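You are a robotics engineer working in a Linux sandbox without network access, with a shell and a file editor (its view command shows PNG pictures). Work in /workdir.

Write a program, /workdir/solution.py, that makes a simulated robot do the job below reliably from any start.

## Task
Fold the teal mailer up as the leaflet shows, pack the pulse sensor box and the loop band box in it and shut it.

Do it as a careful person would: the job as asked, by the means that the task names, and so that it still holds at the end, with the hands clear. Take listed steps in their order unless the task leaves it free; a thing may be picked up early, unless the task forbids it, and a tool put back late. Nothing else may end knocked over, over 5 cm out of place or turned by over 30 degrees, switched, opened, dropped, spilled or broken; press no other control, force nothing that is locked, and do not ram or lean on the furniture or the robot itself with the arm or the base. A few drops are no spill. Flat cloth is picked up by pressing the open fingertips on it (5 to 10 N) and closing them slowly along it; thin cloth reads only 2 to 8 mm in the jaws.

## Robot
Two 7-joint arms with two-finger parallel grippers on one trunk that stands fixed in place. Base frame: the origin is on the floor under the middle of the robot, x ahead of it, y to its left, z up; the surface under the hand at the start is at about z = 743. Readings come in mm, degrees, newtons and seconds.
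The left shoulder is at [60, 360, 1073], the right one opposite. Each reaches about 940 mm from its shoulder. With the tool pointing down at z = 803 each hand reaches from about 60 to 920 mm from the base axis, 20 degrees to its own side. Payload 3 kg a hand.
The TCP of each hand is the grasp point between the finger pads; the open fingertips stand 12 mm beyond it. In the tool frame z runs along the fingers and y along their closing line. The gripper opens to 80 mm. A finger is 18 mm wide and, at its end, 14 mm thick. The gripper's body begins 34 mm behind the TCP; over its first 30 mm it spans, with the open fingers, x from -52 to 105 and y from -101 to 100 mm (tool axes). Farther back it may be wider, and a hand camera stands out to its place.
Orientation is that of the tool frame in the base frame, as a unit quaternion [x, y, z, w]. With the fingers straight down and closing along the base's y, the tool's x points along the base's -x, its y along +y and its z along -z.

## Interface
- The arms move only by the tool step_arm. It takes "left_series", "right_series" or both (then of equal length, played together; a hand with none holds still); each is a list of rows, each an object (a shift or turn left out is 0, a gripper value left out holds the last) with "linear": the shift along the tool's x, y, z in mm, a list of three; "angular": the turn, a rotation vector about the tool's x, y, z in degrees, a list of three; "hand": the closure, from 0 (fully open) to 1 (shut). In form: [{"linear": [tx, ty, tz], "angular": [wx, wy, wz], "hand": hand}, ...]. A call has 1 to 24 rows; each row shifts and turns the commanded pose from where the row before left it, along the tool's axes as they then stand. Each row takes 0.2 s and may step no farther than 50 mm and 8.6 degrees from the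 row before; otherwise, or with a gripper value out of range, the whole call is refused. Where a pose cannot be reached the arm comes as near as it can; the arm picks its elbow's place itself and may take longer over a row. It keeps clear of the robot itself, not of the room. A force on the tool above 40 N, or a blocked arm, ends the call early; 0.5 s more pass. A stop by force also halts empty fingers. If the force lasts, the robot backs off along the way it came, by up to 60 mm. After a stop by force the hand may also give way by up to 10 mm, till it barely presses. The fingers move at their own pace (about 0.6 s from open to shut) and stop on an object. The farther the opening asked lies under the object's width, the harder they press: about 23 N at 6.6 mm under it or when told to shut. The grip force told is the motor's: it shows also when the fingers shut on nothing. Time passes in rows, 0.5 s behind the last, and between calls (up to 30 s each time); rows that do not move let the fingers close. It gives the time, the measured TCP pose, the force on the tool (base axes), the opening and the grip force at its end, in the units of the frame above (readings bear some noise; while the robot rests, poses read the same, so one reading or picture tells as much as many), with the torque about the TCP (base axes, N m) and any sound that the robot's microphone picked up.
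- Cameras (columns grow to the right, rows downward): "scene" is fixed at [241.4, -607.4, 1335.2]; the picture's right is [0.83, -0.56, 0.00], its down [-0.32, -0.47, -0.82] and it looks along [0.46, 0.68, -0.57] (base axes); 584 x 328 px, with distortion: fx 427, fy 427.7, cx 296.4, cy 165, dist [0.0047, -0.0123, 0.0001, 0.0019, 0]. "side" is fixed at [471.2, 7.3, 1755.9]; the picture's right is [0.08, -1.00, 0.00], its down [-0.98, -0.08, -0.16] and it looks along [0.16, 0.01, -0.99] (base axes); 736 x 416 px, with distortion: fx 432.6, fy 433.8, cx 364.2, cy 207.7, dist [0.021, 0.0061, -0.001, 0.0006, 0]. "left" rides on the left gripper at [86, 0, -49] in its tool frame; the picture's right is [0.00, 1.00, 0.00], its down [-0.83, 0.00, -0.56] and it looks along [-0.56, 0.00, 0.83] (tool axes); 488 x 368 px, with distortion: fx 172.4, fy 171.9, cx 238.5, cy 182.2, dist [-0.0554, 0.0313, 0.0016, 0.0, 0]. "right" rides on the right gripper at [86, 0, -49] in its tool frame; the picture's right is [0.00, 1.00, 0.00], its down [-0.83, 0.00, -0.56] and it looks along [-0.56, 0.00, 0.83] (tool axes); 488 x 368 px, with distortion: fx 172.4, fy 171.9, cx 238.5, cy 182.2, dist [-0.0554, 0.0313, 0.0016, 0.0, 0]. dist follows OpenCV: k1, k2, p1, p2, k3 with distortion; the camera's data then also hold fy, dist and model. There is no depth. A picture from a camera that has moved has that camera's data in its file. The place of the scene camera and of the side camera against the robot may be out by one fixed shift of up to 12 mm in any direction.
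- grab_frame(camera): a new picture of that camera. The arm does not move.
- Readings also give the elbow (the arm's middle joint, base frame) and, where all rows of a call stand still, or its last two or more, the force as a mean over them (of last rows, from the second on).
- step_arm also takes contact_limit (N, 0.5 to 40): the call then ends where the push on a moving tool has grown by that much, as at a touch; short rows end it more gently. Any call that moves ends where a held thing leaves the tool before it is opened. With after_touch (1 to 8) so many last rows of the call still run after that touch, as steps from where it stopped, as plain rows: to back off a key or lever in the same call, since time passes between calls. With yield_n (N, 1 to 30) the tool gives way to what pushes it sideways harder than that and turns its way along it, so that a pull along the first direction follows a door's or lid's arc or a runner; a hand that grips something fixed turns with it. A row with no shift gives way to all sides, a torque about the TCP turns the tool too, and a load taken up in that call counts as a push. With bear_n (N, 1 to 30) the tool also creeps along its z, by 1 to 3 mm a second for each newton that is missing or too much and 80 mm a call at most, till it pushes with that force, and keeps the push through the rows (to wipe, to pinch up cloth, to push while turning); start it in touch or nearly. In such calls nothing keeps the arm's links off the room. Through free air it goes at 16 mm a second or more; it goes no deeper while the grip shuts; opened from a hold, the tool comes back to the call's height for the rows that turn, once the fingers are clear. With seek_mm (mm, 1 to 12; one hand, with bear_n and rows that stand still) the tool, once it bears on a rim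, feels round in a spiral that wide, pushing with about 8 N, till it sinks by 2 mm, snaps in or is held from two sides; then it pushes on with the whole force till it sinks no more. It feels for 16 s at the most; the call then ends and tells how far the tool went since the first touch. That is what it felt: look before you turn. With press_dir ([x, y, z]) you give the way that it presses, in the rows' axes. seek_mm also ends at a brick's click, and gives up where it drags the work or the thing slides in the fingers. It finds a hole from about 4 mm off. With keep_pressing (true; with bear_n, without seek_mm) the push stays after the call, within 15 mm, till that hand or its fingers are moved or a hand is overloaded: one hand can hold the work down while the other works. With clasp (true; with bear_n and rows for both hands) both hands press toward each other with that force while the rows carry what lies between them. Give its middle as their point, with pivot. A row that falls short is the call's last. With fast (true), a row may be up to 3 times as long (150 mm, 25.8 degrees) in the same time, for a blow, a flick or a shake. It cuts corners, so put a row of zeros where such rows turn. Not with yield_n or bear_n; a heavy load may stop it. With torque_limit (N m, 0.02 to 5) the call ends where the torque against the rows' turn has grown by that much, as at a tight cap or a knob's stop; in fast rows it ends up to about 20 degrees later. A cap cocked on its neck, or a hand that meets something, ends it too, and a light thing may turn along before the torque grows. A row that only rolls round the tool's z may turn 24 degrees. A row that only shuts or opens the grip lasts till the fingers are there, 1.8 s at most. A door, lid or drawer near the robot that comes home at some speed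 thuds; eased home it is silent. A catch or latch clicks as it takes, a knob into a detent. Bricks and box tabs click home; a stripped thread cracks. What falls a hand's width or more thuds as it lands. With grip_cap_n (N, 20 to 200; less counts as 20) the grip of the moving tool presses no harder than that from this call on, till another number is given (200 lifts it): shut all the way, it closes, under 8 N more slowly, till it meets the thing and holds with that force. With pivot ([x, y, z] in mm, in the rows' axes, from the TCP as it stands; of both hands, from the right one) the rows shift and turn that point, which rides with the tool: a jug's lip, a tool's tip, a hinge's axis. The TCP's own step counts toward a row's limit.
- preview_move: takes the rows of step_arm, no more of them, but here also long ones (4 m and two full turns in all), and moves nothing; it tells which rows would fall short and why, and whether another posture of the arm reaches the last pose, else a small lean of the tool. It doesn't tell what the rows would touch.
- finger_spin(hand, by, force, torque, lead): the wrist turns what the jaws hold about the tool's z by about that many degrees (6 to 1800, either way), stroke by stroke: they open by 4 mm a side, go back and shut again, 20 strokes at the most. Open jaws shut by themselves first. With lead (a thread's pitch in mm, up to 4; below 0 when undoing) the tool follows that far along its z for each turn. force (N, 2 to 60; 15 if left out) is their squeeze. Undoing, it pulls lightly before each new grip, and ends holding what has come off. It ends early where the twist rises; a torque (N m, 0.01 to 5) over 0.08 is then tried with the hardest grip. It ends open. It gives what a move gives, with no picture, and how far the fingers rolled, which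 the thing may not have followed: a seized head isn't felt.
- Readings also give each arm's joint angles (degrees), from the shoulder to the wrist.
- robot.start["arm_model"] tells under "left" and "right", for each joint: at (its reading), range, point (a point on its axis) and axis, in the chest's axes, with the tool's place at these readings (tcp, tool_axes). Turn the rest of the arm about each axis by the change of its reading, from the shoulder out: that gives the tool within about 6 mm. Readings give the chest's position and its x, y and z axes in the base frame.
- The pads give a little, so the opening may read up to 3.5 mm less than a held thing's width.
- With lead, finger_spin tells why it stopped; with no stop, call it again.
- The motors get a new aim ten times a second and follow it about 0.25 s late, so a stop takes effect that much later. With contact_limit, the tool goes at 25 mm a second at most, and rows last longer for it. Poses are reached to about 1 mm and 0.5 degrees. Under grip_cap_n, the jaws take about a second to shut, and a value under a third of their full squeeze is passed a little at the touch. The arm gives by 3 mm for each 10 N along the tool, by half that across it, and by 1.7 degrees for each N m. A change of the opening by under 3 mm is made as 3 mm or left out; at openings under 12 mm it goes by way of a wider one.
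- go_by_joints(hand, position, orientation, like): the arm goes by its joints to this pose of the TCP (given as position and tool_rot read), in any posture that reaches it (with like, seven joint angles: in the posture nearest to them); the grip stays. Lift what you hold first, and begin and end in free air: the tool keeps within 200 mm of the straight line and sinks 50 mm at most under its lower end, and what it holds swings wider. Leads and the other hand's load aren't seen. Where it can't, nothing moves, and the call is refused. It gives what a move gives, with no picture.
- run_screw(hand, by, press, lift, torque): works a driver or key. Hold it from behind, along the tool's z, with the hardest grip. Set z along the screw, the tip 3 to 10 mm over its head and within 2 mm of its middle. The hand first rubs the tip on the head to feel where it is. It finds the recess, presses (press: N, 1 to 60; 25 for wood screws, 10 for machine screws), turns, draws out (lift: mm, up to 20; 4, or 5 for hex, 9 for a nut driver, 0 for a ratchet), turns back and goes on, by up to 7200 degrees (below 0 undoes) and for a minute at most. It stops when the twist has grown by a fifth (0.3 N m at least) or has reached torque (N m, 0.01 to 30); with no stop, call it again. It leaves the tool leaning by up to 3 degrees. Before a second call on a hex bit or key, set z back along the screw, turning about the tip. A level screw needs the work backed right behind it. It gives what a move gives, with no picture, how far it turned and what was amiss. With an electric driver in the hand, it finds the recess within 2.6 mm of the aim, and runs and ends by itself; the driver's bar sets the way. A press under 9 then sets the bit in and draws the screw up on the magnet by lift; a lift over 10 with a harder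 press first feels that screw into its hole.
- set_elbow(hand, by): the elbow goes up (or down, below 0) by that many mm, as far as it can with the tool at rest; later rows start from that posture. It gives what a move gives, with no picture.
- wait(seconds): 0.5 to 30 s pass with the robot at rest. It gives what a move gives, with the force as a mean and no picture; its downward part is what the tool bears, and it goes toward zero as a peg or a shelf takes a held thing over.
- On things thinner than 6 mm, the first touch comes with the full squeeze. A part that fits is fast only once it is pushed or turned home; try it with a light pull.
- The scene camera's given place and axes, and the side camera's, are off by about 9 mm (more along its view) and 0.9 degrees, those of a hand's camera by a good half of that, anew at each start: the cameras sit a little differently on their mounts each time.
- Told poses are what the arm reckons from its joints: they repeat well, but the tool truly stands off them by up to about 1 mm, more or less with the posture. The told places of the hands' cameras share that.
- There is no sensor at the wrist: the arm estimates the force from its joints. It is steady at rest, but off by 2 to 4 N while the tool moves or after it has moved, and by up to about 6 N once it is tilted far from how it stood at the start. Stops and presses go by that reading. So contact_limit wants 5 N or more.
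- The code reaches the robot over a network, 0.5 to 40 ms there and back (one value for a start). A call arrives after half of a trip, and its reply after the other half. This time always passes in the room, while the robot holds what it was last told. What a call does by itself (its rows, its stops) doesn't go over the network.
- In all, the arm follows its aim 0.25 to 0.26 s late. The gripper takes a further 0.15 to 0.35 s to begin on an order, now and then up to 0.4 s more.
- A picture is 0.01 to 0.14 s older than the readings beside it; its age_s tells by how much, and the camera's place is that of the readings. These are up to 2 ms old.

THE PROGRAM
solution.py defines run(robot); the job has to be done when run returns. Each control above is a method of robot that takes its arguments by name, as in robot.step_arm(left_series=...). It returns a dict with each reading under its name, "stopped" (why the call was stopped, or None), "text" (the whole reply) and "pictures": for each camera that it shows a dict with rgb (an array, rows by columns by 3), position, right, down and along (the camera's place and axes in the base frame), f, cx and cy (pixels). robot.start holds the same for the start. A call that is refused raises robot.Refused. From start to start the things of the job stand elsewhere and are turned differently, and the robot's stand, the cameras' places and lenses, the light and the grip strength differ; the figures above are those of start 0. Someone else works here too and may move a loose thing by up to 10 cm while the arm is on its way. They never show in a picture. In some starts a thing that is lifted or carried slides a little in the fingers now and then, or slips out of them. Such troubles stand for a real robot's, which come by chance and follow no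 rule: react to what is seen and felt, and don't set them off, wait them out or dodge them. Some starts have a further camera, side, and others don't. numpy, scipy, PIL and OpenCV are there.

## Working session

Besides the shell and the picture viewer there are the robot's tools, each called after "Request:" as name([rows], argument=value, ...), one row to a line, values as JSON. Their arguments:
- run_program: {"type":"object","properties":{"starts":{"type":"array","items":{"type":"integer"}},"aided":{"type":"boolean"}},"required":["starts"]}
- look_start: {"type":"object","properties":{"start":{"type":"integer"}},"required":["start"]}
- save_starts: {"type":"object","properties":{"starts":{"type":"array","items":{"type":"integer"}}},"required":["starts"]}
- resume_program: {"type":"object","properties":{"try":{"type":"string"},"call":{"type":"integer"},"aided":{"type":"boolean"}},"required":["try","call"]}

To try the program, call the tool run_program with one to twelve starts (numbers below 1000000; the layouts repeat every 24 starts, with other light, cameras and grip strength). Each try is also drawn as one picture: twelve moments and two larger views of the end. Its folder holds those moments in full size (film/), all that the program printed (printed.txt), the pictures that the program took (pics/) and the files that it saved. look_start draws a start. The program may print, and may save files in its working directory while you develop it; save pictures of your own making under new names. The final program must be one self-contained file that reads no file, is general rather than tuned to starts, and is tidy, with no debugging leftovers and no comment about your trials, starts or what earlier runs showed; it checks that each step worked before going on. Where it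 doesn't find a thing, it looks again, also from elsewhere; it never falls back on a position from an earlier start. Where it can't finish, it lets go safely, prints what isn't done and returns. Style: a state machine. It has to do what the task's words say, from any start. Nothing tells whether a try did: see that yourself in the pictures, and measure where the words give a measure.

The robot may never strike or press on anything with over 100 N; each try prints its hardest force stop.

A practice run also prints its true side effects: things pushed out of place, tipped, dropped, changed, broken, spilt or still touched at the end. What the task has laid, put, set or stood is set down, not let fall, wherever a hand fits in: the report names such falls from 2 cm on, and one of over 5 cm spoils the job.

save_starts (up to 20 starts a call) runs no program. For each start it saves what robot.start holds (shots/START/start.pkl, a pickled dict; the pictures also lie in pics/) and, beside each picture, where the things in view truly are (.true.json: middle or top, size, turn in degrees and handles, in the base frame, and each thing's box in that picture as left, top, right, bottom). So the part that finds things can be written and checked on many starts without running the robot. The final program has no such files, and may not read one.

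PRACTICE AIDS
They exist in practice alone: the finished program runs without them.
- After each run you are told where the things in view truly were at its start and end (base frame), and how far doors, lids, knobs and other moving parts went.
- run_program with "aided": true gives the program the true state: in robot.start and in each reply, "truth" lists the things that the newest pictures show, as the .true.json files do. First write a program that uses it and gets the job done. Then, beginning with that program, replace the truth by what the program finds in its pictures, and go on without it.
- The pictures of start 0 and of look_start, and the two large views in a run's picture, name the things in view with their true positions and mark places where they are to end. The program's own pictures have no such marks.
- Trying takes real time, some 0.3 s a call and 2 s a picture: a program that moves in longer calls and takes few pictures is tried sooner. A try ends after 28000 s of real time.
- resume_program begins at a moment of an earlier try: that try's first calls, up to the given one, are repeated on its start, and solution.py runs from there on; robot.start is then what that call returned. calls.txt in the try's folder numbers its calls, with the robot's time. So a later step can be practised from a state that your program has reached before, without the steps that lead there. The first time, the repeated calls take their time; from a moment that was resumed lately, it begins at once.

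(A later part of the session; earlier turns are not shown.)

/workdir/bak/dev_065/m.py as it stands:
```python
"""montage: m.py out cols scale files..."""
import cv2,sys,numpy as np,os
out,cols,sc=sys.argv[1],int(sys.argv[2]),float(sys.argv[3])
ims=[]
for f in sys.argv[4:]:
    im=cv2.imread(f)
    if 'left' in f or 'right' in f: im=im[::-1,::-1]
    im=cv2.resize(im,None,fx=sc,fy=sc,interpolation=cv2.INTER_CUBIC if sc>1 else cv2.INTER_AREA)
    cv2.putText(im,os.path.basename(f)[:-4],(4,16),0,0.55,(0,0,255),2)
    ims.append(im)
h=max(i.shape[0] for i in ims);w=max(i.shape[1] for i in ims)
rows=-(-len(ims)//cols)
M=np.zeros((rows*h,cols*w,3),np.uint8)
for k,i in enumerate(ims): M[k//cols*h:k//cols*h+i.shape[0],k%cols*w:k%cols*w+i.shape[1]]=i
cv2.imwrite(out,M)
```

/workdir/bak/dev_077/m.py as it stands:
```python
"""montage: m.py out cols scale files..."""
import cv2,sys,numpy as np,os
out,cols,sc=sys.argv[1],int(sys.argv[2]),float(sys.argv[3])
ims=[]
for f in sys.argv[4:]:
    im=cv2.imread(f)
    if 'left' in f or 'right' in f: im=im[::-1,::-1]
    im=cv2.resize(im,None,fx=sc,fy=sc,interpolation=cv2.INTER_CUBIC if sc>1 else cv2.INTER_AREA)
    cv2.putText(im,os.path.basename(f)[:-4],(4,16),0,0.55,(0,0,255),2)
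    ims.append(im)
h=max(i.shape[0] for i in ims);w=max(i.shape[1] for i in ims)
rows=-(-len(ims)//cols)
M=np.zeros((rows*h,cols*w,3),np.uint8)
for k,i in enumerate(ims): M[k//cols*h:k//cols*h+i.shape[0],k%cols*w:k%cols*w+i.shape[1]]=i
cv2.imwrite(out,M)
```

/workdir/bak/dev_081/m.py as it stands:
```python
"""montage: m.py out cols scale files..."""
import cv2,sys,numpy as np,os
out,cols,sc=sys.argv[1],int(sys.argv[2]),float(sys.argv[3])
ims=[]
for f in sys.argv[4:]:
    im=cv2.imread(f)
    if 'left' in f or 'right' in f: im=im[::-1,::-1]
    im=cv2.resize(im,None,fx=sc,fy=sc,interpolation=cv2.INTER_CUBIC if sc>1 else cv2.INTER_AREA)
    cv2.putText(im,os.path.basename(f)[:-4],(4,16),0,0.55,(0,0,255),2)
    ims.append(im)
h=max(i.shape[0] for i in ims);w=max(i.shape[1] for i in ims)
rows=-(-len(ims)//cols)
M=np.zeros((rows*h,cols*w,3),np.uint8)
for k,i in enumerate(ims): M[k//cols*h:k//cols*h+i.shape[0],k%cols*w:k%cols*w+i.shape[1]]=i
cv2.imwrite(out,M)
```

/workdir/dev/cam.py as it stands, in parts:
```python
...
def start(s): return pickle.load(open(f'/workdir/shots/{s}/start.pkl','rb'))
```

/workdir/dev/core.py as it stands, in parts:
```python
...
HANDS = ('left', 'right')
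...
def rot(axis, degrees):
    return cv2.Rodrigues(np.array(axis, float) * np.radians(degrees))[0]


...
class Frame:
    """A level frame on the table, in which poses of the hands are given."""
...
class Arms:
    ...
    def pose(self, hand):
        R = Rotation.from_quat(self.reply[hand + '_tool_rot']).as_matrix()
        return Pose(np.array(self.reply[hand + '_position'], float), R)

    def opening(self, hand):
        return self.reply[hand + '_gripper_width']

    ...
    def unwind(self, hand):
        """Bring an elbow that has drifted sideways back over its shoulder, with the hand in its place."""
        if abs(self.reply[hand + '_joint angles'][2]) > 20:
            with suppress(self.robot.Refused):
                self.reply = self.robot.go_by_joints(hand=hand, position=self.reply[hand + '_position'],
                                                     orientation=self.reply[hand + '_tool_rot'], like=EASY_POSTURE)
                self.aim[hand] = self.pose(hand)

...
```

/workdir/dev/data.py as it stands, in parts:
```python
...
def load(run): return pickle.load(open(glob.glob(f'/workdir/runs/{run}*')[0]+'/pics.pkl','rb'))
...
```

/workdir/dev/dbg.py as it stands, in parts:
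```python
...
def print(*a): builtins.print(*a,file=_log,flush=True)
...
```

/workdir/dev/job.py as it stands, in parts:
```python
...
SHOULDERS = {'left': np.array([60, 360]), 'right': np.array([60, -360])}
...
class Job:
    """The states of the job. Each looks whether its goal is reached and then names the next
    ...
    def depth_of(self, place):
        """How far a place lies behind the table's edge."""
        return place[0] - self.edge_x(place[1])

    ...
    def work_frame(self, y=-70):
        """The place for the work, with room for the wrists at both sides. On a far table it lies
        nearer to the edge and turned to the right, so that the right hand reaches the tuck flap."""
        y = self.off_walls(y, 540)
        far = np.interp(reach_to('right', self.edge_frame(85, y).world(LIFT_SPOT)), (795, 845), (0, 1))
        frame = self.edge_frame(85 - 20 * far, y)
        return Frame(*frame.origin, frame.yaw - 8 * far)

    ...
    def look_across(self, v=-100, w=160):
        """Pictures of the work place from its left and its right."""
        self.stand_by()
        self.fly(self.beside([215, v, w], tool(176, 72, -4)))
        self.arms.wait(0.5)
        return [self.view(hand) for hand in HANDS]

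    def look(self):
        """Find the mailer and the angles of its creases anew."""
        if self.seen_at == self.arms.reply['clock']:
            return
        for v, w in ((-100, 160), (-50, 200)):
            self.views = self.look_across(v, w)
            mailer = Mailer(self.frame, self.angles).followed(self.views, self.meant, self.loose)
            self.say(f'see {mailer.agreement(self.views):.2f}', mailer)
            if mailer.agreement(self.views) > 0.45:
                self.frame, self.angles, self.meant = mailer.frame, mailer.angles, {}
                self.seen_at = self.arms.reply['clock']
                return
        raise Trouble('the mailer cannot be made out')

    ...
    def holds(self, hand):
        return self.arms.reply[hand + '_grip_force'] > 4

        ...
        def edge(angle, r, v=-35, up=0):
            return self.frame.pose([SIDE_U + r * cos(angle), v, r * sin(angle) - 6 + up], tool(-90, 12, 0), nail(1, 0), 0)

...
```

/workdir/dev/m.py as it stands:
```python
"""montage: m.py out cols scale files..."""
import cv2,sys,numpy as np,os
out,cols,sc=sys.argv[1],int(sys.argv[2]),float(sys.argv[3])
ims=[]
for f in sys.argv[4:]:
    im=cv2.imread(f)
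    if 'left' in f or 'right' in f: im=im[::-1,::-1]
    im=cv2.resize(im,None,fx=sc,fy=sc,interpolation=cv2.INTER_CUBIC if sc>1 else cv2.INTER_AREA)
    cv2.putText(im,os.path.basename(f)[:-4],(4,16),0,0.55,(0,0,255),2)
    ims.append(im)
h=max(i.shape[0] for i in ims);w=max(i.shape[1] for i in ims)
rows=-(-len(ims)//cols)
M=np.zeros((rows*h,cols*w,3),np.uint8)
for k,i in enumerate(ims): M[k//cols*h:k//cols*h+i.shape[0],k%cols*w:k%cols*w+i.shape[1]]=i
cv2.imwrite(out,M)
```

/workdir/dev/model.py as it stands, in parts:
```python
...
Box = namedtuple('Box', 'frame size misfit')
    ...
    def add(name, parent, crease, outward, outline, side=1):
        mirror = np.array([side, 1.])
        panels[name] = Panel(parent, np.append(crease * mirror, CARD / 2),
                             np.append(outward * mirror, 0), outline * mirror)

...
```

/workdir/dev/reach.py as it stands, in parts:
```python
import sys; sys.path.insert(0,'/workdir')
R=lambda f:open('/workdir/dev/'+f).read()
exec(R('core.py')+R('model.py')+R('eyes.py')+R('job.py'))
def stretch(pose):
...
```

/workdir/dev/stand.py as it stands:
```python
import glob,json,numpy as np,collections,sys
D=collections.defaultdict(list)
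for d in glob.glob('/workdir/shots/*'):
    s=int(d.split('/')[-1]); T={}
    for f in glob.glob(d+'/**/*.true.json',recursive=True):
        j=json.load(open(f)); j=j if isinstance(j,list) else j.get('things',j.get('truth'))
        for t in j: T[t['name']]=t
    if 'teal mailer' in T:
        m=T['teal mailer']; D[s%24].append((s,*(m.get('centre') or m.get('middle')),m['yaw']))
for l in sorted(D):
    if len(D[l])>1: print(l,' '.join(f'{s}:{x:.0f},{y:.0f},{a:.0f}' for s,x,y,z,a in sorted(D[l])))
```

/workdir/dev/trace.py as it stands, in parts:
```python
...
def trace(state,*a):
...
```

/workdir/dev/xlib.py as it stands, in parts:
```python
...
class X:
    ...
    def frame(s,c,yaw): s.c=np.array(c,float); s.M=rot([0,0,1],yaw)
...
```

```bash
cd /workdir && python3 - <<'E'
import pickle,json,glob,numpy as np
for s in (22,214,1006,1030,1054,1,1009,20,21):
    p=pickle.load(open(f'shots/{s}/start.pkl','rb')); T={}
    for f in glob.glob(f'shots/{s}/pics/*.true.json'):
        j=json.load(open(f)); j=j if isinstance(j,list) else j.get('things',j.get('truth'))
        for t in j: T[t['name']]=t
    print(s,p['left_position'],p['right_position'],p['chest position'],np.round(p['pictures']['scene']['position']),[ (np.round(T[n]['centre']).tolist(),T[n]['yaw']) for n in ('pulse sensor box','loop band box') if n in T])
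E
python3 dev/m.py /tmp/m.png 2 1 shots/214/pics/000_side.png shots/1006/pics/000_side.png shots/214/pics/000_scene.png shots/1006/pics/000_scene.png
```

```text
22 [507.3, 160.4, 1031.1] [460.0, -252.4, 1047.6] [-0.2, -0.0, 1072.9] [ 268.  593. 1397.] [([666.0, 286.0, 757.0], 117.0), ([585.0, -398.0, 757.0], 117.0)]
214 [547.5, 212.9, 1038.3] [630.7, -257.7, 1085.8] [-0.0, -0.2, 1073.0] [ 546.  532. 1575.] [([821.0, 321.0, 759.0], 117.0), ([739.0, -363.0, 758.0], 117.0)]
1006 [532.2, 181.9, 1009.4] [623.6, -262.8, 1069.3] [0.0, 0.0, 1073.2] [ 760.  560. 1552.] [([666.0, 286.0, 748.0], 117.0), ([585.0, -398.0, 747.0], 117.0)]
1030 [579.5, 282.4, 1022.7] [470.4, -267.9, 969.2] [-0.0, 0.3, 1073.1] [1076.  513. 1450.] [([666.0, 285.0, 739.0], 117.0), ([585.0, -399.0, 739.0], 117.0)]
1054 [541.1, 254.8, 1004.5] [570.1, -287.7, 1033.3] [0.2, 0.2, 1073.0] [1074.  380. 1569.] [([666.0, 286.0, 744.0], 117.0), ([585.0, -398.0, 743.0], 117.0)]
1 [611.1, 242.8, 1050.7] [506.9, -206.8, 1058.4] [-0.0, 0.0, 1072.9] [ 455. -518. 1596.] [([689.0, 348.0, 753.0], 80.0), ([747.0, -370.0, 753.0], 163.0)]
1009 [624.0, 223.1, 1032.7] [276.2, -578.8, 1086.3] [0.2, -0.1, 1072.8] [1116.  392. 1718.] [([689.0, 348.0, 740.0], 80.0), ([747.0, -370.0, 739.0], 163.0)]
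20 [437.5, 543.6, 1004.6] [214.1, -626.9, 1088.5] [0.1, -0.0, 1073.0] [ 327. -170. 2016.] [([869.0, 203.0, 757.0], -118.0), ([705.0, -504.0, 757.0], 58.0)]
21 [552.3, 380.3, 1001.5] [565.1, -113.8, 1015.8] [-0.1, 0.2, 1073.0] [1072. -373. 1558.] [([794.0, 453.0, 747.0], 66.0), ([638.0, -261.0, 747.0], -108.0)]
```

View /tmp/m.png

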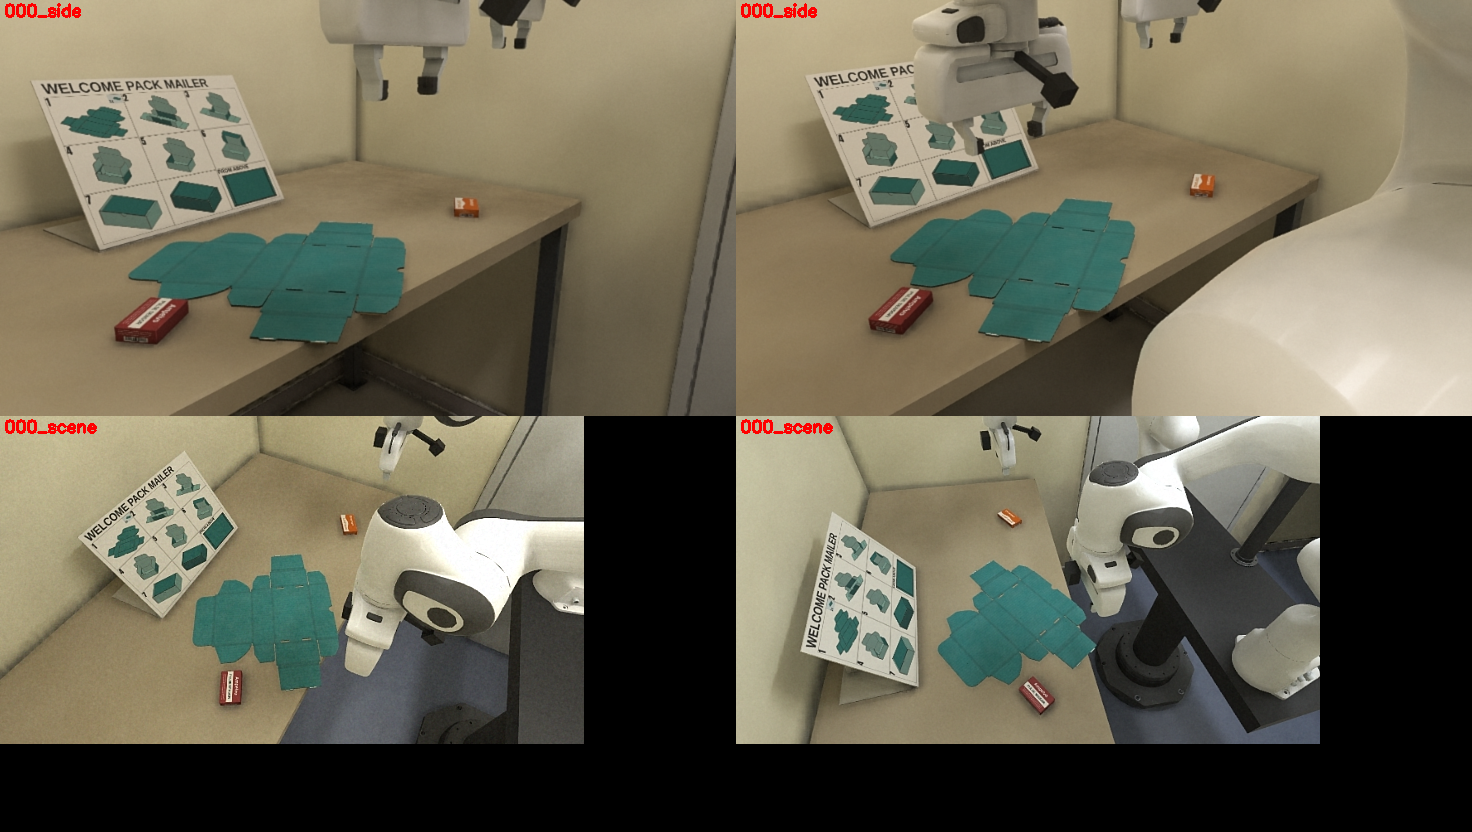

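Request:
save_starts(starts=[2000,2001,2002,2003,2004,2005,2006,2007,2008,2009,2010,2011,2012,2013,2014,2015,2016,2017,2018,2019])

```text
shots/2000: start.pkl, pics/000_scene.true.json, pics/000_right.true.json, pics/000_left.true.json, pics/000_side.true.json
shots/2001: start.pkl, pics/000_scene.true.json, pics/000_right.true.json, pics/000_left.true.json, pics/000_side.true.json
shots/2002: start.pkl, pics/000_scene.true.json, pics/000_right.true.json, pics/000_left.true.json, pics/000_side.true.json
shots/2003: start.pkl, pics/000_scene.true.json, pics/000_right.true.json, pics/000_left.true.json, pics/000_side.true.json
shots/2004: start.pkl, pics/000_scene.true.json, pics/000_right.true.json, pics/000_left.true.json, pics/000_side.true.json
shots/2005: start.pkl, pics/000_scene.true.json, pics/000_right.true.json, pics/000_left.true.json, pics/000_side.true.json
shots/2006: start.pkl, pics/000_scene.true.json, pics/000_right.true.json, pics/000_left.true.json, pics/000_side.true.json
shots/2007: start.pkl, pics/000_scene.true.json, pics/000_right.true.json, pics/000_left.true.json, pics/000_side.true.json
shots/2008: start.pkl, pics/000_scene.true.json, pics/000_right.true.json, pics/000_left.true.json, pics/000_side.true.json
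shots/2009: start.pkl, pics/000_scene.true.json, pics/000_right.true.json, pics/000_left.true.json, pics/000_side.true.json
shots/2010: start.pkl, pics/000_scene.true.json, pics/000_right.true.json, pics/000_left.true.json, pics/000_side.true.json
shots/2011: start.pkl, pics/000_scene.true.json, pics/000_right.true.json, pics/000_left.true.json, pics/000_side.true.json
shots/2012: start.pkl, pics/000_scene.true.json, pics/000_right.true.json, pics/000_left.true.json, pics/000_side.true.json
shots/2013: start.pkl, pics/000_scene.true.json, pics/000_right.true.json, pics/000_left.true.json, pics/000_side.true.json
shots/2014: start.pkl, pics/000_scene.true.json, pics/000_right.true.json, pics/000_left.true.json, pics/000_side.true.json
shots/2015: start.pkl, pics/000_scene.true.json, pics/000_right.true.json, pics/000_left.true.json, pics/000_side.true.json
shots/2016: start.pkl, pics/000_scene.true.json, pics/000_right.true.json, pics/000_left.true.json, pics/000_side.true.json
shots/2017: start.pkl, pics/000_scene.true.json, pics/000_right.true.json, pics/000_left.true.json, pics/000_side.true.json
shots/2018: start.pkl, pics/000_scene.true.json, pics/000_right.true.json, pics/000_left.true.json, pics/000_side.true.json
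shots/2019: start.pkl, pics/000_scene.true.json, pics/000_right.true.json, pics/000_left.true.json, pics/000_side.true.json
```

Request:
save_starts(starts=[2020,2021,2022,2023,2024,2025,2026,2027,2028,2029,2030,2031,2032,2033,2034,2035,2036,2037,2038,2039])

```text
shots/2020: start.pkl, pics/000_scene.true.json, pics/000_right.true.json, pics/000_left.true.json, pics/000_side.true.json
shots/2021: start.pkl, pics/000_scene.true.json, pics/000_right.true.json, pics/000_left.true.json, pics/000_side.true.json
shots/2022: start.pkl, pics/000_scene.true.json, pics/000_right.true.json, pics/000_left.true.json, pics/000_side.true.json
shots/2023: start.pkl, pics/000_scene.true.json, pics/000_right.true.json, pics/000_left.true.json, pics/000_side.true.json
shots/2024: start.pkl, pics/000_scene.true.json, pics/000_right.true.json, pics/000_left.true.json, pics/000_side.true.json
shots/2025: start.pkl, pics/000_scene.true.json, pics/000_right.true.json, pics/000_left.true.json, pics/000_side.true.json
shots/2026: start.pkl, pics/000_scene.true.json, pics/000_right.true.json, pics/000_left.true.json, pics/000_side.true.json
shots/2027: start.pkl, pics/000_scene.true.json, pics/000_right.true.json, pics/000_left.true.json, pics/000_side.true.json
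shots/2028: start.pkl, pics/000_scene.true.json, pics/000_right.true.json, pics/000_left.true.json, pics/000_side.true.json
shots/2029: start.pkl, pics/000_scene.true.json, pics/000_right.true.json, pics/000_left.true.json, pics/000_side.true.json
shots/2030: start.pkl, pics/000_scene.true.json, pics/000_right.true.json, pics/000_left.true.json, pics/000_side.true.json
shots/2031: start.pkl, pics/000_scene.true.json, pics/000_right.true.json, pics/000_left.true.json, pics/000_side.true.json
shots/2032: start.pkl, pics/000_scene.true.json, pics/000_right.true.json, pics/000_left.true.json, pics/000_side.true.json
shots/2033: start.pkl, pics/000_scene.true.json, pics/000_right.true.json, pics/000_left.true.json, pics/000_side.true.json
shots/2034: start.pkl, pics/000_scene.true.json, pics/000_right.true.json, pics/000_left.true.json, pics/000_side.true.json
shots/2035: start.pkl, pics/000_scene.true.json, pics/000_right.true.json, pics/000_left.true.json, pics/000_side.true.json
shots/2036: start.pkl, pics/000_scene.true.json, pics/000_right.true.json, pics/000_left.true.json, pics/000_side.true.json
shots/2037: start.pkl, pics/000_scene.true.json, pics/000_right.true.json, pics/000_left.true.json, pics/000_side.true.json
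shots/2038: start.pkl, pics/000_scene.true.json, pics/000_right.true.json, pics/000_left.true.json, pics/000_side.true.json
shots/2039: start.pkl, pics/000_scene.true.json, pics/000_right.true.json, pics/000_left.true.json, pics/000_side.true.json
```

Request:
save_starts(starts=[2040,2041,2042,2043,2044,2045,2046,2047,2048,2049,2050,2051,2052,2053,2054,2055,2056,2057,2058,2059])

```text
shots/2040: start.pkl, pics/000_scene.true.json, pics/000_right.true.json, pics/000_left.true.json, pics/000_side.true.json
shots/2041: start.pkl, pics/000_scene.true.json, pics/000_right.true.json, pics/000_left.true.json, pics/000_side.true.json
shots/2042: start.pkl, pics/000_scene.true.json, pics/000_right.true.json, pics/000_left.true.json, pics/000_side.true.json
shots/2043: start.pkl, pics/000_scene.true.json, pics/000_right.true.json, pics/000_left.true.json, pics/000_side.true.json
shots/2044: start.pkl, pics/000_scene.true.json, pics/000_right.true.json, pics/000_left.true.json, pics/000_side.true.json
shots/2045: start.pkl, pics/000_scene.true.json, pics/000_right.true.json, pics/000_left.true.json, pics/000_side.true.json
shots/2046: start.pkl, pics/000_scene.true.json, pics/000_right.true.json, pics/000_left.true.json, pics/000_side.true.json
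shots/2047: start.pkl, pics/000_scene.true.json, pics/000_right.true.json, pics/000_left.true.json, pics/000_side.true.json
shots/2048: start.pkl, pics/000_scene.true.json, pics/000_right.true.json, pics/000_left.true.json, pics/000_side.true.json
shots/2049: start.pkl, pics/000_scene.true.json, pics/000_right.true.json, pics/000_left.true.json, pics/000_side.true.json
shots/2050: start.pkl, pics/000_scene.true.json, pics/000_right.true.json, pics/000_left.true.json, pics/000_side.true.json
shots/2051: start.pkl, pics/000_scene.true.json, pics/000_right.true.json, pics/000_left.true.json, pics/000_side.true.json
shots/2052: start.pkl, pics/000_scene.true.json, pics/000_right.true.json, pics/000_left.true.json, pics/000_side.true.json
shots/2053: start.pkl, pics/000_scene.true.json, pics/000_right.true.json, pics/000_left.true.json, pics/000_side.true.json
shots/2054: start.pkl, pics/000_scene.true.json, pics/000_right.true.json, pics/000_left.true.json, pics/000_side.true.json
shots/2055: start.pkl, pics/000_scene.true.json, pics/000_right.true.json, pics/000_left.true.json, pics/000_side.true.json
shots/2056: start.pkl, pics/000_scene.true.json, pics/000_right.true.json, pics/000_left.true.json, pics/000_side.true.json
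shots/2057: start.pkl, pics/000_scene.true.json, pics/000_right.true.json, pics/000_left.true.json, pics/000_side.true.json
shots/2058: start.pkl, pics/000_scene.true.json, pics/000_right.true.json, pics/000_left.true.json, pics/000_side.true.json
shots/2059: start.pkl, pics/000_scene.true.json, pics/000_right.true.json, pics/000_left.true.json, pics/000_side.true.json
```

Request:
save_starts(starts=[2060,2061,2062,2063,2064,2065,2066,2067,2068,2069,2070,2071,2072,2073,2074,2075,2076,2077,2078,2079])

```text
shots/2060: start.pkl, pics/000_scene.true.json, pics/000_right.true.json, pics/000_left.true.json, pics/000_side.true.json
shots/2061: start.pkl, pics/000_scene.true.json, pics/000_right.true.json, pics/000_left.true.json, pics/000_side.true.json
shots/2062: start.pkl, pics/000_scene.true.json, pics/000_right.true.json, pics/000_left.true.json, pics/000_side.true.json
shots/2063: start.pkl, pics/000_scene.true.json, pics/000_right.true.json, pics/000_left.true.json, pics/000_side.true.json
shots/2064: start.pkl, pics/000_scene.true.json, pics/000_right.true.json, pics/000_left.true.json, pics/000_side.true.json
shots/2065: start.pkl, pics/000_scene.true.json, pics/000_right.true.json, pics/000_left.true.json, pics/000_side.true.json
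shots/2066: start.pkl, pics/000_scene.true.json, pics/000_right.true.json, pics/000_left.true.json, pics/000_side.true.json
shots/2067: start.pkl, pics/000_scene.true.json, pics/000_right.true.json, pics/000_left.true.json, pics/000_side.true.json
shots/2068: start.pkl, pics/000_scene.true.json, pics/000_right.true.json, pics/000_left.true.json, pics/000_side.true.json
shots/2069: start.pkl, pics/000_scene.true.json, pics/000_right.true.json, pics/000_left.true.json, pics/000_side.true.json
shots/2070: start.pkl, pics/000_scene.true.json, pics/000_right.true.json, pics/000_left.true.json, pics/000_side.true.json
shots/2071: start.pkl, pics/000_scene.true.json, pics/000_right.true.json, pics/000_left.true.json, pics/000_side.true.json
shots/2072: start.pkl, pics/000_scene.true.json, pics/000_right.true.json, pics/000_left.true.json, pics/000_side.true.json
shots/2073: start.pkl, pics/000_scene.true.json, pics/000_right.true.json, pics/000_left.true.json, pics/000_side.true.json
shots/2074: start.pkl, pics/000_scene.true.json, pics/000_right.true.json, pics/000_left.true.json, pics/000_side.true.json
shots/2075: start.pkl, pics/000_scene.true.json, pics/000_right.true.json, pics/000_left.true.json, pics/000_side.true.json
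shots/2076: start.pkl, pics/000_scene.true.json, pics/000_right.true.json, pics/000_left.true.json, pics/000_side.true.json
shots/2077: start.pkl, pics/000_scene.true.json, pics/000_right.true.json, pics/000_left.true.json, pics/000_side.true.json
shots/2078: start.pkl, pics/000_scene.true.json, pics/000_right.true.json, pics/000_left.true.json, pics/000_side.true.json
shots/2079: start.pkl, pics/000_scene.true.json, pics/000_right.true.json, pics/000_left.true.json, pics/000_side.true.json
```

Request:
save_starts(starts=[2080,2081,2082,2083,2084,2085,2086,2087,2088,2089,2090,2091,2092,2093,2094,2095,2096,2097,2098,2099])

```text
shots/2080: start.pkl, pics/000_scene.true.json, pics/000_right.true.json, pics/000_left.true.json, pics/000_side.true.json
shots/2081: start.pkl, pics/000_scene.true.json, pics/000_right.true.json, pics/000_left.true.json, pics/000_side.true.json
shots/2082: start.pkl, pics/000_scene.true.json, pics/000_right.true.json, pics/000_left.true.json, pics/000_side.true.json
shots/2083: start.pkl, pics/000_scene.true.json, pics/000_right.true.json, pics/000_left.true.json, pics/000_side.true.json
shots/2084: start.pkl, pics/000_scene.true.json, pics/000_right.true.json, pics/000_left.true.json, pics/000_side.true.json
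shots/2085: start.pkl, pics/000_scene.true.json, pics/000_right.true.json, pics/000_left.true.json, pics/000_side.true.json
shots/2086: start.pkl, pics/000_scene.true.json, pics/000_right.true.json, pics/000_left.true.json, pics/000_side.true.json
shots/2087: start.pkl, pics/000_scene.true.json, pics/000_right.true.json, pics/000_left.true.json, pics/000_side.true.json
shots/2088: start.pkl, pics/000_scene.true.json, pics/000_right.true.json, pics/000_left.true.json, pics/000_side.true.json
shots/2089: start.pkl, pics/000_scene.true.json, pics/000_right.true.json, pics/000_left.true.json, pics/000_side.true.json
shots/2090: start.pkl, pics/000_scene.true.json, pics/000_right.true.json, pics/000_left.true.json, pics/000_side.true.json
shots/2091: start.pkl, pics/000_scene.true.json, pics/000_right.true.json, pics/000_left.true.json, pics/000_side.true.json
shots/2092: start.pkl, pics/000_scene.true.json, pics/000_right.true.json, pics/000_left.true.json, pics/000_side.true.json
shots/2093: start.pkl, pics/000_scene.true.json, pics/000_right.true.json, pics/000_left.true.json, pics/000_side.true.json
shots/2094: start.pkl, pics/000_scene.true.json, pics/000_right.true.json, pics/000_left.true.json, pics/000_side.true.json
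shots/2095: start.pkl, pics/000_scene.true.json, pics/000_right.true.json, pics/000_left.true.json, pics/000_side.true.json
shots/2096: start.pkl, pics/000_scene.true.json, pics/000_right.true.json, pics/000_left.true.json, pics/000_side.true.json
shots/2097: start.pkl, pics/000_scene.true.json, pics/000_right.true.json, pics/000_left.true.json, pics/000_side.true.json
shots/2098: start.pkl, pics/000_scene.true.json, pics/000_right.true.json, pics/000_left.true.json, pics/000_side.true.json
shots/2099: start.pkl, pics/000_scene.true.json, pics/000_right.true.json, pics/000_left.true.json, pics/000_side.true.json
```

Request:
save_starts(starts=[2100,2101,2102,2103,2104,2105,2106,2107,2108,2109,2110,2111,2112,2113,2114,2115,2116,2117,2118,2119])

```text
shots/2100: start.pkl, pics/000_scene.true.json, pics/000_right.true.json, pics/000_left.true.json, pics/000_side.true.json
shots/2101: start.pkl, pics/000_scene.true.json, pics/000_right.true.json, pics/000_left.true.json, pics/000_side.true.json
shots/2102: start.pkl, pics/000_scene.true.json, pics/000_right.true.json, pics/000_left.true.json, pics/000_side.true.json
shots/2103: start.pkl, pics/000_scene.true.json, pics/000_right.true.json, pics/000_left.true.json, pics/000_side.true.json
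shots/2104: start.pkl, pics/000_scene.true.json, pics/000_right.true.json, pics/000_left.true.json, pics/000_side.true.json
shots/2105: start.pkl, pics/000_scene.true.json, pics/000_right.true.json, pics/000_left.true.json, pics/000_side.true.json
shots/2106: start.pkl, pics/000_scene.true.json, pics/000_right.true.json, pics/000_left.true.json, pics/000_side.true.json
shots/2107: start.pkl, pics/000_scene.true.json, pics/000_right.true.json, pics/000_left.true.json, pics/000_side.true.json
shots/2108: start.pkl, pics/000_scene.true.json, pics/000_right.true.json, pics/000_left.true.json, pics/000_side.true.json
shots/2109: start.pkl, pics/000_scene.true.json, pics/000_right.true.json, pics/000_left.true.json, pics/000_side.true.json
shots/2110: start.pkl, pics/000_scene.true.json, pics/000_right.true.json, pics/000_left.true.json, pics/000_side.true.json
shots/2111: start.pkl, pics/000_scene.true.json, pics/000_right.true.json, pics/000_left.true.json, pics/000_side.true.json
shots/2112: start.pkl, pics/000_scene.true.json, pics/000_right.true.json, pics/000_left.true.json, pics/000_side.true.json
shots/2113: start.pkl, pics/000_scene.true.json, pics/000_right.true.json, pics/000_left.true.json, pics/000_side.true.json
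shots/2114: start.pkl, pics/000_scene.true.json, pics/000_right.true.json, pics/000_left.true.json, pics/000_side.true.json
shots/2115: start.pkl, pics/000_scene.true.json, pics/000_right.true.json, pics/000_left.true.json, pics/000_side.true.json
shots/2116: start.pkl, pics/000_scene.true.json, pics/000_right.true.json, pics/000_left.true.json, pics/000_side.true.json
shots/2117: start.pkl, pics/000_scene.true.json, pics/000_right.true.json, pics/000_left.true.json, pics/000_side.true.json
shots/2118: start.pkl, pics/000_scene.true.json, pics/000_right.true.json, pics/000_left.true.json, pics/000_side.true.json
shots/2119: start.pkl, pics/000_scene.true.json, pics/000_right.true.json, pics/000_left.true.json, pics/000_side.true.json
```

```bash
cd /workdir && python3 - <<'E'
s=open('dev/stand.py').read()
s=s[:s.index('for l in sorted(D)')]+'''n=0
for l in sorted(D):
    A=np.array(sorted(D[l])); med=np.median(A[:,1:3],0); n+=len(A)
    odd=[f'{s:.0f}:{x-med[0]:+.0f},{y-med[1]:+.0f}' for s,x,y,z,a in A if np.hypot(x-med[0],y-med[1])>5]
    if odd: print(l,med,*odd)
print(n)
'''
open('dev/stand.py','w').write(s)
E
python3 dev/stand.py
```

```text
22 [619.  18.] 214:+154,+36
164
```

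```bash
cd /workdir; rm -rf shots/2[01][0-9][0-9] shots/1[012][0-9][0-9]; dev/mk stop=arrange
```

```text
(no output)
```

Request:
run_program(starts=[214], aided=true)

```text
start 214: the program ran to its end; ended at 71 s after 61 calls; force stops 0; side effects: none; picture: runs/089_start214/film.png
truly, at the start (base frame, mm): teal mailer middle [773.0, 54.0, 751.0], turned -61.0 degrees; pulse sensor box middle [821.0, 321.0, 759.0], turned 117.0 degrees; teal mailer inside top [776.0, 56.0, 753.0], turned -61.0 degrees; loop band box middle [739.0, -363.0, 758.0], turned 117.0 degrees; teal mailer left inner wall middle [677.0, 225.0, 751.0], turned to 0.0 degrees (shut 90.0, open 0.0); teal mailer left front ear middle [640.0, 116.0, 751.0], turned to -0.0 degrees (shut 90.0, open 0.0); teal mailer left wall top middle [693.0, 196.0, 751.0], turned to 0.0 degrees (shut 90.0, open 0.0); teal mailer left outer wall middle [710.0, 166.0, 751.0], turned to -0.0 degrees (shut 90.0, open 0.0); teal mailer left back ear middle [789.0, 200.0, 751.0], turned to 0.0 degrees (shut 90.0, open 0.0); teal mailer front wall middle [697.0, 11.0, 751.0], turned to 0.0 degrees (shut 90.0, open 0.0); teal mailer right front ear middle [757.0, -93.0, 751.0], turned to -0.0 degrees (shut 90.0, open 0.0); teal mailer back wall middle [849.0, 97.0, 751.0], turned to -0.0 degrees (shut 90.0, open 0.0); teal mailer left lid wing middle [870.0, 234.0, 751.0], turned to 0.0 degrees (shut 90.0, open 0.0); teal mailer right inner wall middle [869.0, -117.0, 751.0], turned to 0.0 degrees (shut 90.0, open 0.0); teal mailer right wall top middle [853.0, -88.0, 751.0], turned to 0.0 degrees (shut 90.0, open 0.0); teal mailer right outer wall middle [836.0, -58.0, 751.0],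 turned to -0.0 degrees (shut 90.0, open 0.0)
truly, at the end (base frame, mm): teal mailer middle [773.0, 54.0, 751.0], turned -61.0 degrees; pulse sensor box middle [778.0, 451.0, 759.0], turned 117.0 degrees; teal mailer inside top [776.0, 56.0, 753.0], turned -61.0 degrees; loop band box middle [691.0, -456.0, 758.0], turned 116.0 degrees; teal mailer left lid wing middle [870.0, 234.0, 751.0], turned to 0.0 degrees (shut 90.0, open 0.0); teal mailer left inner wall middle [677.0, 225.0, 751.0], turned to 0.0 degrees (shut 90.0, open 0.0); teal mailer left back ear middle [789.0, 200.0, 751.0], turned to 0.0 degrees (shut 90.0, open 0.0); teal mailer left wall top middle [693.0, 196.0, 751.0], turned to 0.0 degrees (shut 90.0, open 0.0); teal mailer left outer wall middle [710.0, 166.0, 751.0], turned to -0.0 degrees (shut 90.0, open 0.0); teal mailer lid middle [923.0, 139.0, 751.0], turned to -0.0 degrees (shut 90.0, open 0.0); teal mailer tuck flap middle [995.0, 179.0, 751.0], turned to -0.0 degrees (shut 90.0, open 0.0); teal mailer back wall middle [849.0, 97.0, 751.0], turned to -0.0 degrees (shut 90.0, open 0.0); teal mailer left front ear middle [640.0, 116.0, 751.0], turned to -0.0 degrees (shut 90.0, open 0.0); teal mailer right front ear middle [757.0, -93.0, 751.0], turned to -0.0 degrees (shut 90.0, open 0.0); teal mailer right inner wall middle [869.0, -117.0, 751.0], turned to 0.0 degrees (shut 90.0, open 0.0); teal mailer right wall top middle [853.0, -88.0, 751.0], turned to 0.0 degrees (shut 90.0, open 0.0)
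truly, parts that move: teal mailer left inner wall turns from 90 (shut) to 0 (open) degrees: 0 at the start, 0 to 0 on the way, 0 at the end; teal mailer left front ear turns from 90 (shut) to 0 (open) degrees: -0 at the start, -0 to -0 on the way, -0 at the end; teal mailer left wall top turns from 90 (shut) to 0 (open) degrees: 0 at the start, 0 to 0 on the way, 0 at the end; teal mailer left outer wall turns from 90 (shut) to 0 (open) degrees: -0 at the start, -0 to -0 on the way, -0 at the end; teal mailer left back ear turns from 90 (shut) to 0 (open) degrees: 0 at the start, 0 to 0 on the way, 0 at the end; teal mailer front wall turns from 90 (shut) to 0 (open) degrees: 0 at the start, 0 to 0 on the way, 0 at the end; teal mailer right front ear turns from 90 (shut) to 0 (open) degrees: -0 at the start, -0 to -0 on the way, -0 at the end; teal mailer back wall turns from 90 (shut) to 0 (open) degrees: -0 at the start, -0 to -0 on the way, -0 at the end
```

```bash
cd /workdir && cut -c1-150 runs/082_start214/log.txt; python3 -c "
import pickle
m=pickle.load(open('runs/082_start214/mem_arrange.pkl','rb'))['job']; print(m['edge'],m['ends'],m['frame'])
import glob
for f in sorted(glob.glob('runs/0[78][06]_*/mem_raise_back.pkl')+glob.glob('runs/069_*/mem_raise_back.pkl')):
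    m=pickle.load(open(f,'rb'))['job']; print(int(f.split('start')[1].split('/')[0])%24,m['edge'][0],end='; ')
"
```

```text
cut: runs/082_start214/log.txt: No such file or directory
Traceback (most recent call last):
  File "<string>", line 3, in <module>
    m=pickle.load(open('runs/082_start214/mem_arrange.pkl','rb'))['job']; print(m['edge'],m['ends'],m['frame'])
                  ~~~~^^^^^^^^^^^^^^^^^^^^^^^^^^^^^^^^^^^^^^^^^^
FileNotFoundError: [Errno 2] No such file or directory: 'runs/082_start214/mem_arrange.pkl'
```

```bash
cd /workdir && cut -c1-150 runs/089_start214/log.txt; python3 -c "
import pickle
m=pickle.load(open('runs/089_start214/mem_arrange.pkl','rb'))['job']; print(m['edge'],m['ends'],m['frame'])
import glob
E={}
for f in sorted(glob.glob('runs/0[78][06]_*/mem_raise_back.pkl')+glob.glob('runs/069_*/mem_raise_back.pkl')):
    m=pickle.load(open(f,'rb'))['job']; E[int(f.split('start')[1].split('/')[0])%24]=m['edge'][0]
print(sorted(E.items()))
print(pickle.load(open('shots/0/start.pkl','rb'))['arm_model']['right']['range'])
"
cat > dev/far.py <<'E'
"""far.py [edge_x [slope [z]]]: kinematic run of the whole job with a perfect world; lists the moves whose wrist stretch is large"""
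import sys,pickle,builtins,linecache
R_=lambda f:open('/workdir/dev/'+f).read()
SRC=''.join(l for l in (R_('core.py')+R_('model.py')+R_('eyes.py')+R_('job.py')).splitlines(True) if not l.strip().startswith('self.say('))
exec(SRC); SRC=SRC.split('\n')
import os
m=pickle.load(open('/workdir/runs/089_start214/mem_arrange.pkl','rb')); M=m['job']; LIM=float(os.environ.get('LIM',690))
dx=float(sys.argv[1])-M['edge'][0] if sys.argv[1:] else 0
def stretch(h,p,R):
    d=(p-210*R[:,2]-[*SHOULDERS[h],1073])@R
    return np.hypot(d[2],np.hypot(*d[:2])-88)
OUT={}
class Fake:
    Refused=ValueError
    def __init__(s): s.P={h:list(m['aim'][h][:2]) for h in HANDS}; s.o={h:80 for h in HANDS}; s.t=0; s.start=s.reply()
    def reply(s):
        r=dict(text='',stopped=None,clock=s.t,heard='click')
        for h in HANDS: r.update({h+'_position':s.P[h][0],h+'_tool_rot':Rotation.from_matrix(s.P[h][1]).as_quat(),h+'_gripper_width':s.o[h],h+'_grip_force':20,h+'_joint angles':[0]*7})
        return r
    def wait(s,seconds): s.t+=seconds; return s.reply()
    def step_arm(s,**k):
        fr=sys._getframe()
        while not isinstance(fr.f_locals.get('self'),Job): fr=fr.f_back
        s.t+=1
        for h in HANDS:
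            for r in k.get(h+'_series',[]):
                s.P[h]=[s.P[h][0]+s.P[h][1]@r['linear'],s.P[h][1]@rot(r['angular'],1)]; s.o[h]=80*(1-r.get('hand',1-s.o[h]/80))
                key=(state,fr.f_lineno,h); OUT[key]=max(OUT.get(key,(0,)),(round(stretch(h,*s.P[h])),*s.P[h][0].round().astype(int).tolist()))
        return s.reply()
class J(Job):
    def view(s,h): return None
    def look(s):
        s.look_across(); s.angles={**s.angles,**s.meant}; s.meant={}
    def see_box(s,n,v): return s.boxes[n]
    def lies_inside(s,n,middle=0,reach=88): return not middle and n in s.packed
    def pick_box(s,h,n): Job.pick_box(s,h,n); s.packed.add(n)
    def shift_box(s,h,n,spot): Job.shift_box(s,h,n,spot); s.boxes[n].frame.origin[:]=spot
j=J(Fake()); vars(j).update(M); j.packed=set(); j.room=Frame(*j.room); j.frame=Frame(*j.frame); j.boxes={n:Box(Frame(*b[0]),*b[1:]) for n,b in j.boxes.items()}
j.edge=(j.edge[0]+dx,float(sys.argv[2]) if sys.argv[2:] else j.edge[1])
for f in [j.frame]+[b.frame for b in j.boxes.values()]: f.origin[0]+=dx
if sys.argv[3:]:
    for f in [j.frame,j.room]+[b.frame for b in j.boxes.values()]: f.origin[2]=float(sys.argv[3])
exec(os.environ.get('DO',''))
j.arms.table=j.room.origin[2]; state='arrange'; w=j.work_frame(); print('work',w.origin.round(),round(w.yaw),'depth',round(j.depth_of(w.origin))); n=0
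while state!='done' and n<60: state=getattr(j,state)(); n+=1
for (st,l,h),v in OUT.items():
    if v[0]>LIM: print(st,h[0],v,SRC[l-1].strip().replace('self.','')[:70])
print(state,n)
E
python3 dev/far.py; python3 dev/far.py 530 -0.05 735
```

```text
0 == survey t=0 | moved 773,54,9 y-61 t0 | 
15 see 0.85 0.83 at [773.4  53.8 749.8] -60.7 err 0.4 0.2 y0.3  :
15 == clear_space t=18 rlag 1.0,0.1,-0.1 | 
42 on box llag -0.4,0.6,3.2 | 
43 slid | 
46 == clear_space t=53 | 
57 on box rlag -0.1,0.2,2.7 | 
58 slid | 
61 == clear_space t=71 | 
61 == arrange t=71 | 
(627, np.float64(0.09500000000000022)) [-617.22104596  696.86247125] (np.float64(773.4118531264654), np.float64(53.76523597032281), np.float64(749.7603950022101), np.float64(-60.7118263347565))
[(3, 448), (5, 453), (6, 451), (8, 447), (9, 438), (10, 433), (11, 431), (12, 467), (13, 434), (14, 439), (15, 447), (16, 444), (17, 433), (18, 441), (19, 467), (20, 492), (21, 502)]
[[-164.0, 164.0], [-99.0, 99.0], [-164.0, 164.0], [6.0, 174.0], [-164.0, 164.0], [-33.0, 179.0], [-209.0, 119.0]]
work [685. -70. 750.] -103 depth 65
arrange r (771, 866, -111, 814) fly(poses([frame], 50))
arrange r (775, 866, -111, 773) fly(poses([frame], 9), speed=100)
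arrange r (776, 866, -111, 766) go(poses([frame], 0), speed=8)
arrange r (772, 864, -119, 764) go(poses(route, 0), speed=40)
raise_back r (738, 923, -194, 840) fly({'left': [seesaw(60), seesaw(8)], 'right': [scoop(30, 32), scoop(1
raise_back r (731, 924, -194, 837) go({'right': [scoop(12, swing) for swing in between(32, 0, 4)]}, turn=
raise_back r (706, 926, -187, 825) go({'right': behind_lid(30)}, speed=40)
crease_back r (694, 919, -185, 850) fly({'right': [behind_lid(start + 20, 110), behind_lid(start, 40), beh
crease_back r (694, 719, -77, 797) go({'right': push(135)}, speed=50)
crease_back r (692, 718, -77, 795) go({'right': [push(142), push(149)]}, speed=12)
crease_back r (725, 831, -105, 832) go({'right': [push(135), frame.pose([0, 150, 70], tool(-90))]}, speed=
crease_back r (702, 821, -149, 839) go({'right': frame.pose([270, 150, 110], tool(-90))})
bend_ears l (768, 842, 88, 789) fly(each([poke(end, 175, 102), poke(end, 129, 102)], worker))
bend_ears l (757, 825, 45, 789) go(each(arc, worker), speed=35)
bend_ears l (692, 764, 106, 789) go(each(poke(end, 175, 22), worker), speed=100)
crease_ears l (734, 750, 62, 790) fly(each([nudge(end, 122, 68), nudge(end, 86, 68)], worker))
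crease_ears l (730, 746, 63, 790) go(each([nudge(end, 86, 55), nudge(end, 86, 64), nudge(end, 122, 64)],
raise_sides l (705, 807, 114, 825) fly(behind(frame, 62, 60))
raise_sides l (713, 807, 114, 771) fly(behind(frame, 62, 6))
raise_sides l (713, 806, 114, 770) go(behind(frame, 60, 0.6), speed=6)
raise_sides l (710, 802, 115, 765) go(behind(frame, 50, 0.6), speed=15)
raise_sides l (695, 789, 118, 765) go(behind(goal, 50, 0.6), speed=30)
done 29
work [601. -70. 735.] -94 depth 67
raise_back r (694, 852, -152, 825) fly({'left': [seesaw(60), seesaw(8)], 'right': [scoop(30, 32), scoop(1
done 29
```

```bash
cd /workdir && for y in -70 0 50; do for yaw in -95 -90 -84; do echo "== $y $yaw: $(LIM=700 DO="j.work_frame=lambda y=0:Frame(*j.edge_frame(62,$y).origin,$yaw); j.frame=j.work_frame()" python3 dev/far.py | grep -v '^work\|^done' | awk '{k=$1" "$2; v=substr($3,2,3); if(v>m[k])m[k]=v} END{for(k in m) printf "%s %s; ",k,m[k]}')"; done; done; python3 - <<'E'
import pickle,glob,numpy as np
from scipy.spatial.transform import Rotation
# smallest elbow bend seen in good runs
q=[(round(t[3][3]),t[1],t[2],f.split('/')[1]) for f in glob.glob('/workdir/runs/07[67]*/trace.pkl') for t in pickle.load(open(f,'rb'))]
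print(sorted(set((a,b,c) for a,b,c,d in q if b))[:8])
E
```

```text
== -70 -95: bend_ears l 714; raise_back r 763; crease_back r 733; 
== -70 -90: raise_back r 779; crease_back r 740; 
== -70 -84: raise_back r 796; crease_back r 760; bend_ears r 721; 
== 0 -95: bend_ears l 716; raise_back r 784; crease_back r 765; raise_front r 705; 
== 0 -90: raise_back r 800; crease_back r 771; raise_front r 711; 
== 0 -84: raise_back r 819; crease_back r 780; raise_front r 717; bend_ears r 723; 
== 50 -95: bend_ears l 724; raise_back r 802; crease_back r 791; raise_front r 731; shut_lid r 722; 
== 50 -90: raise_back r 819; crease_back r 797; raise_front r 737; shut_lid r 722; 
== 50 -84: raise_back r 839; crease_back r 804; raise_front r 743; bend_ears r 728; shut_lid r 722; 
[(24, 'raise_back', 'right'), (26, 'raise_back', 'right'), (27, 'raise_back', 'right'), (28, 'raise_back', 'right'), (38, 'arrange', 'left'), (42, 'arrange', 'left'), (45, 'arrange', 'right'), (48, 'arrange', 'left')]
```

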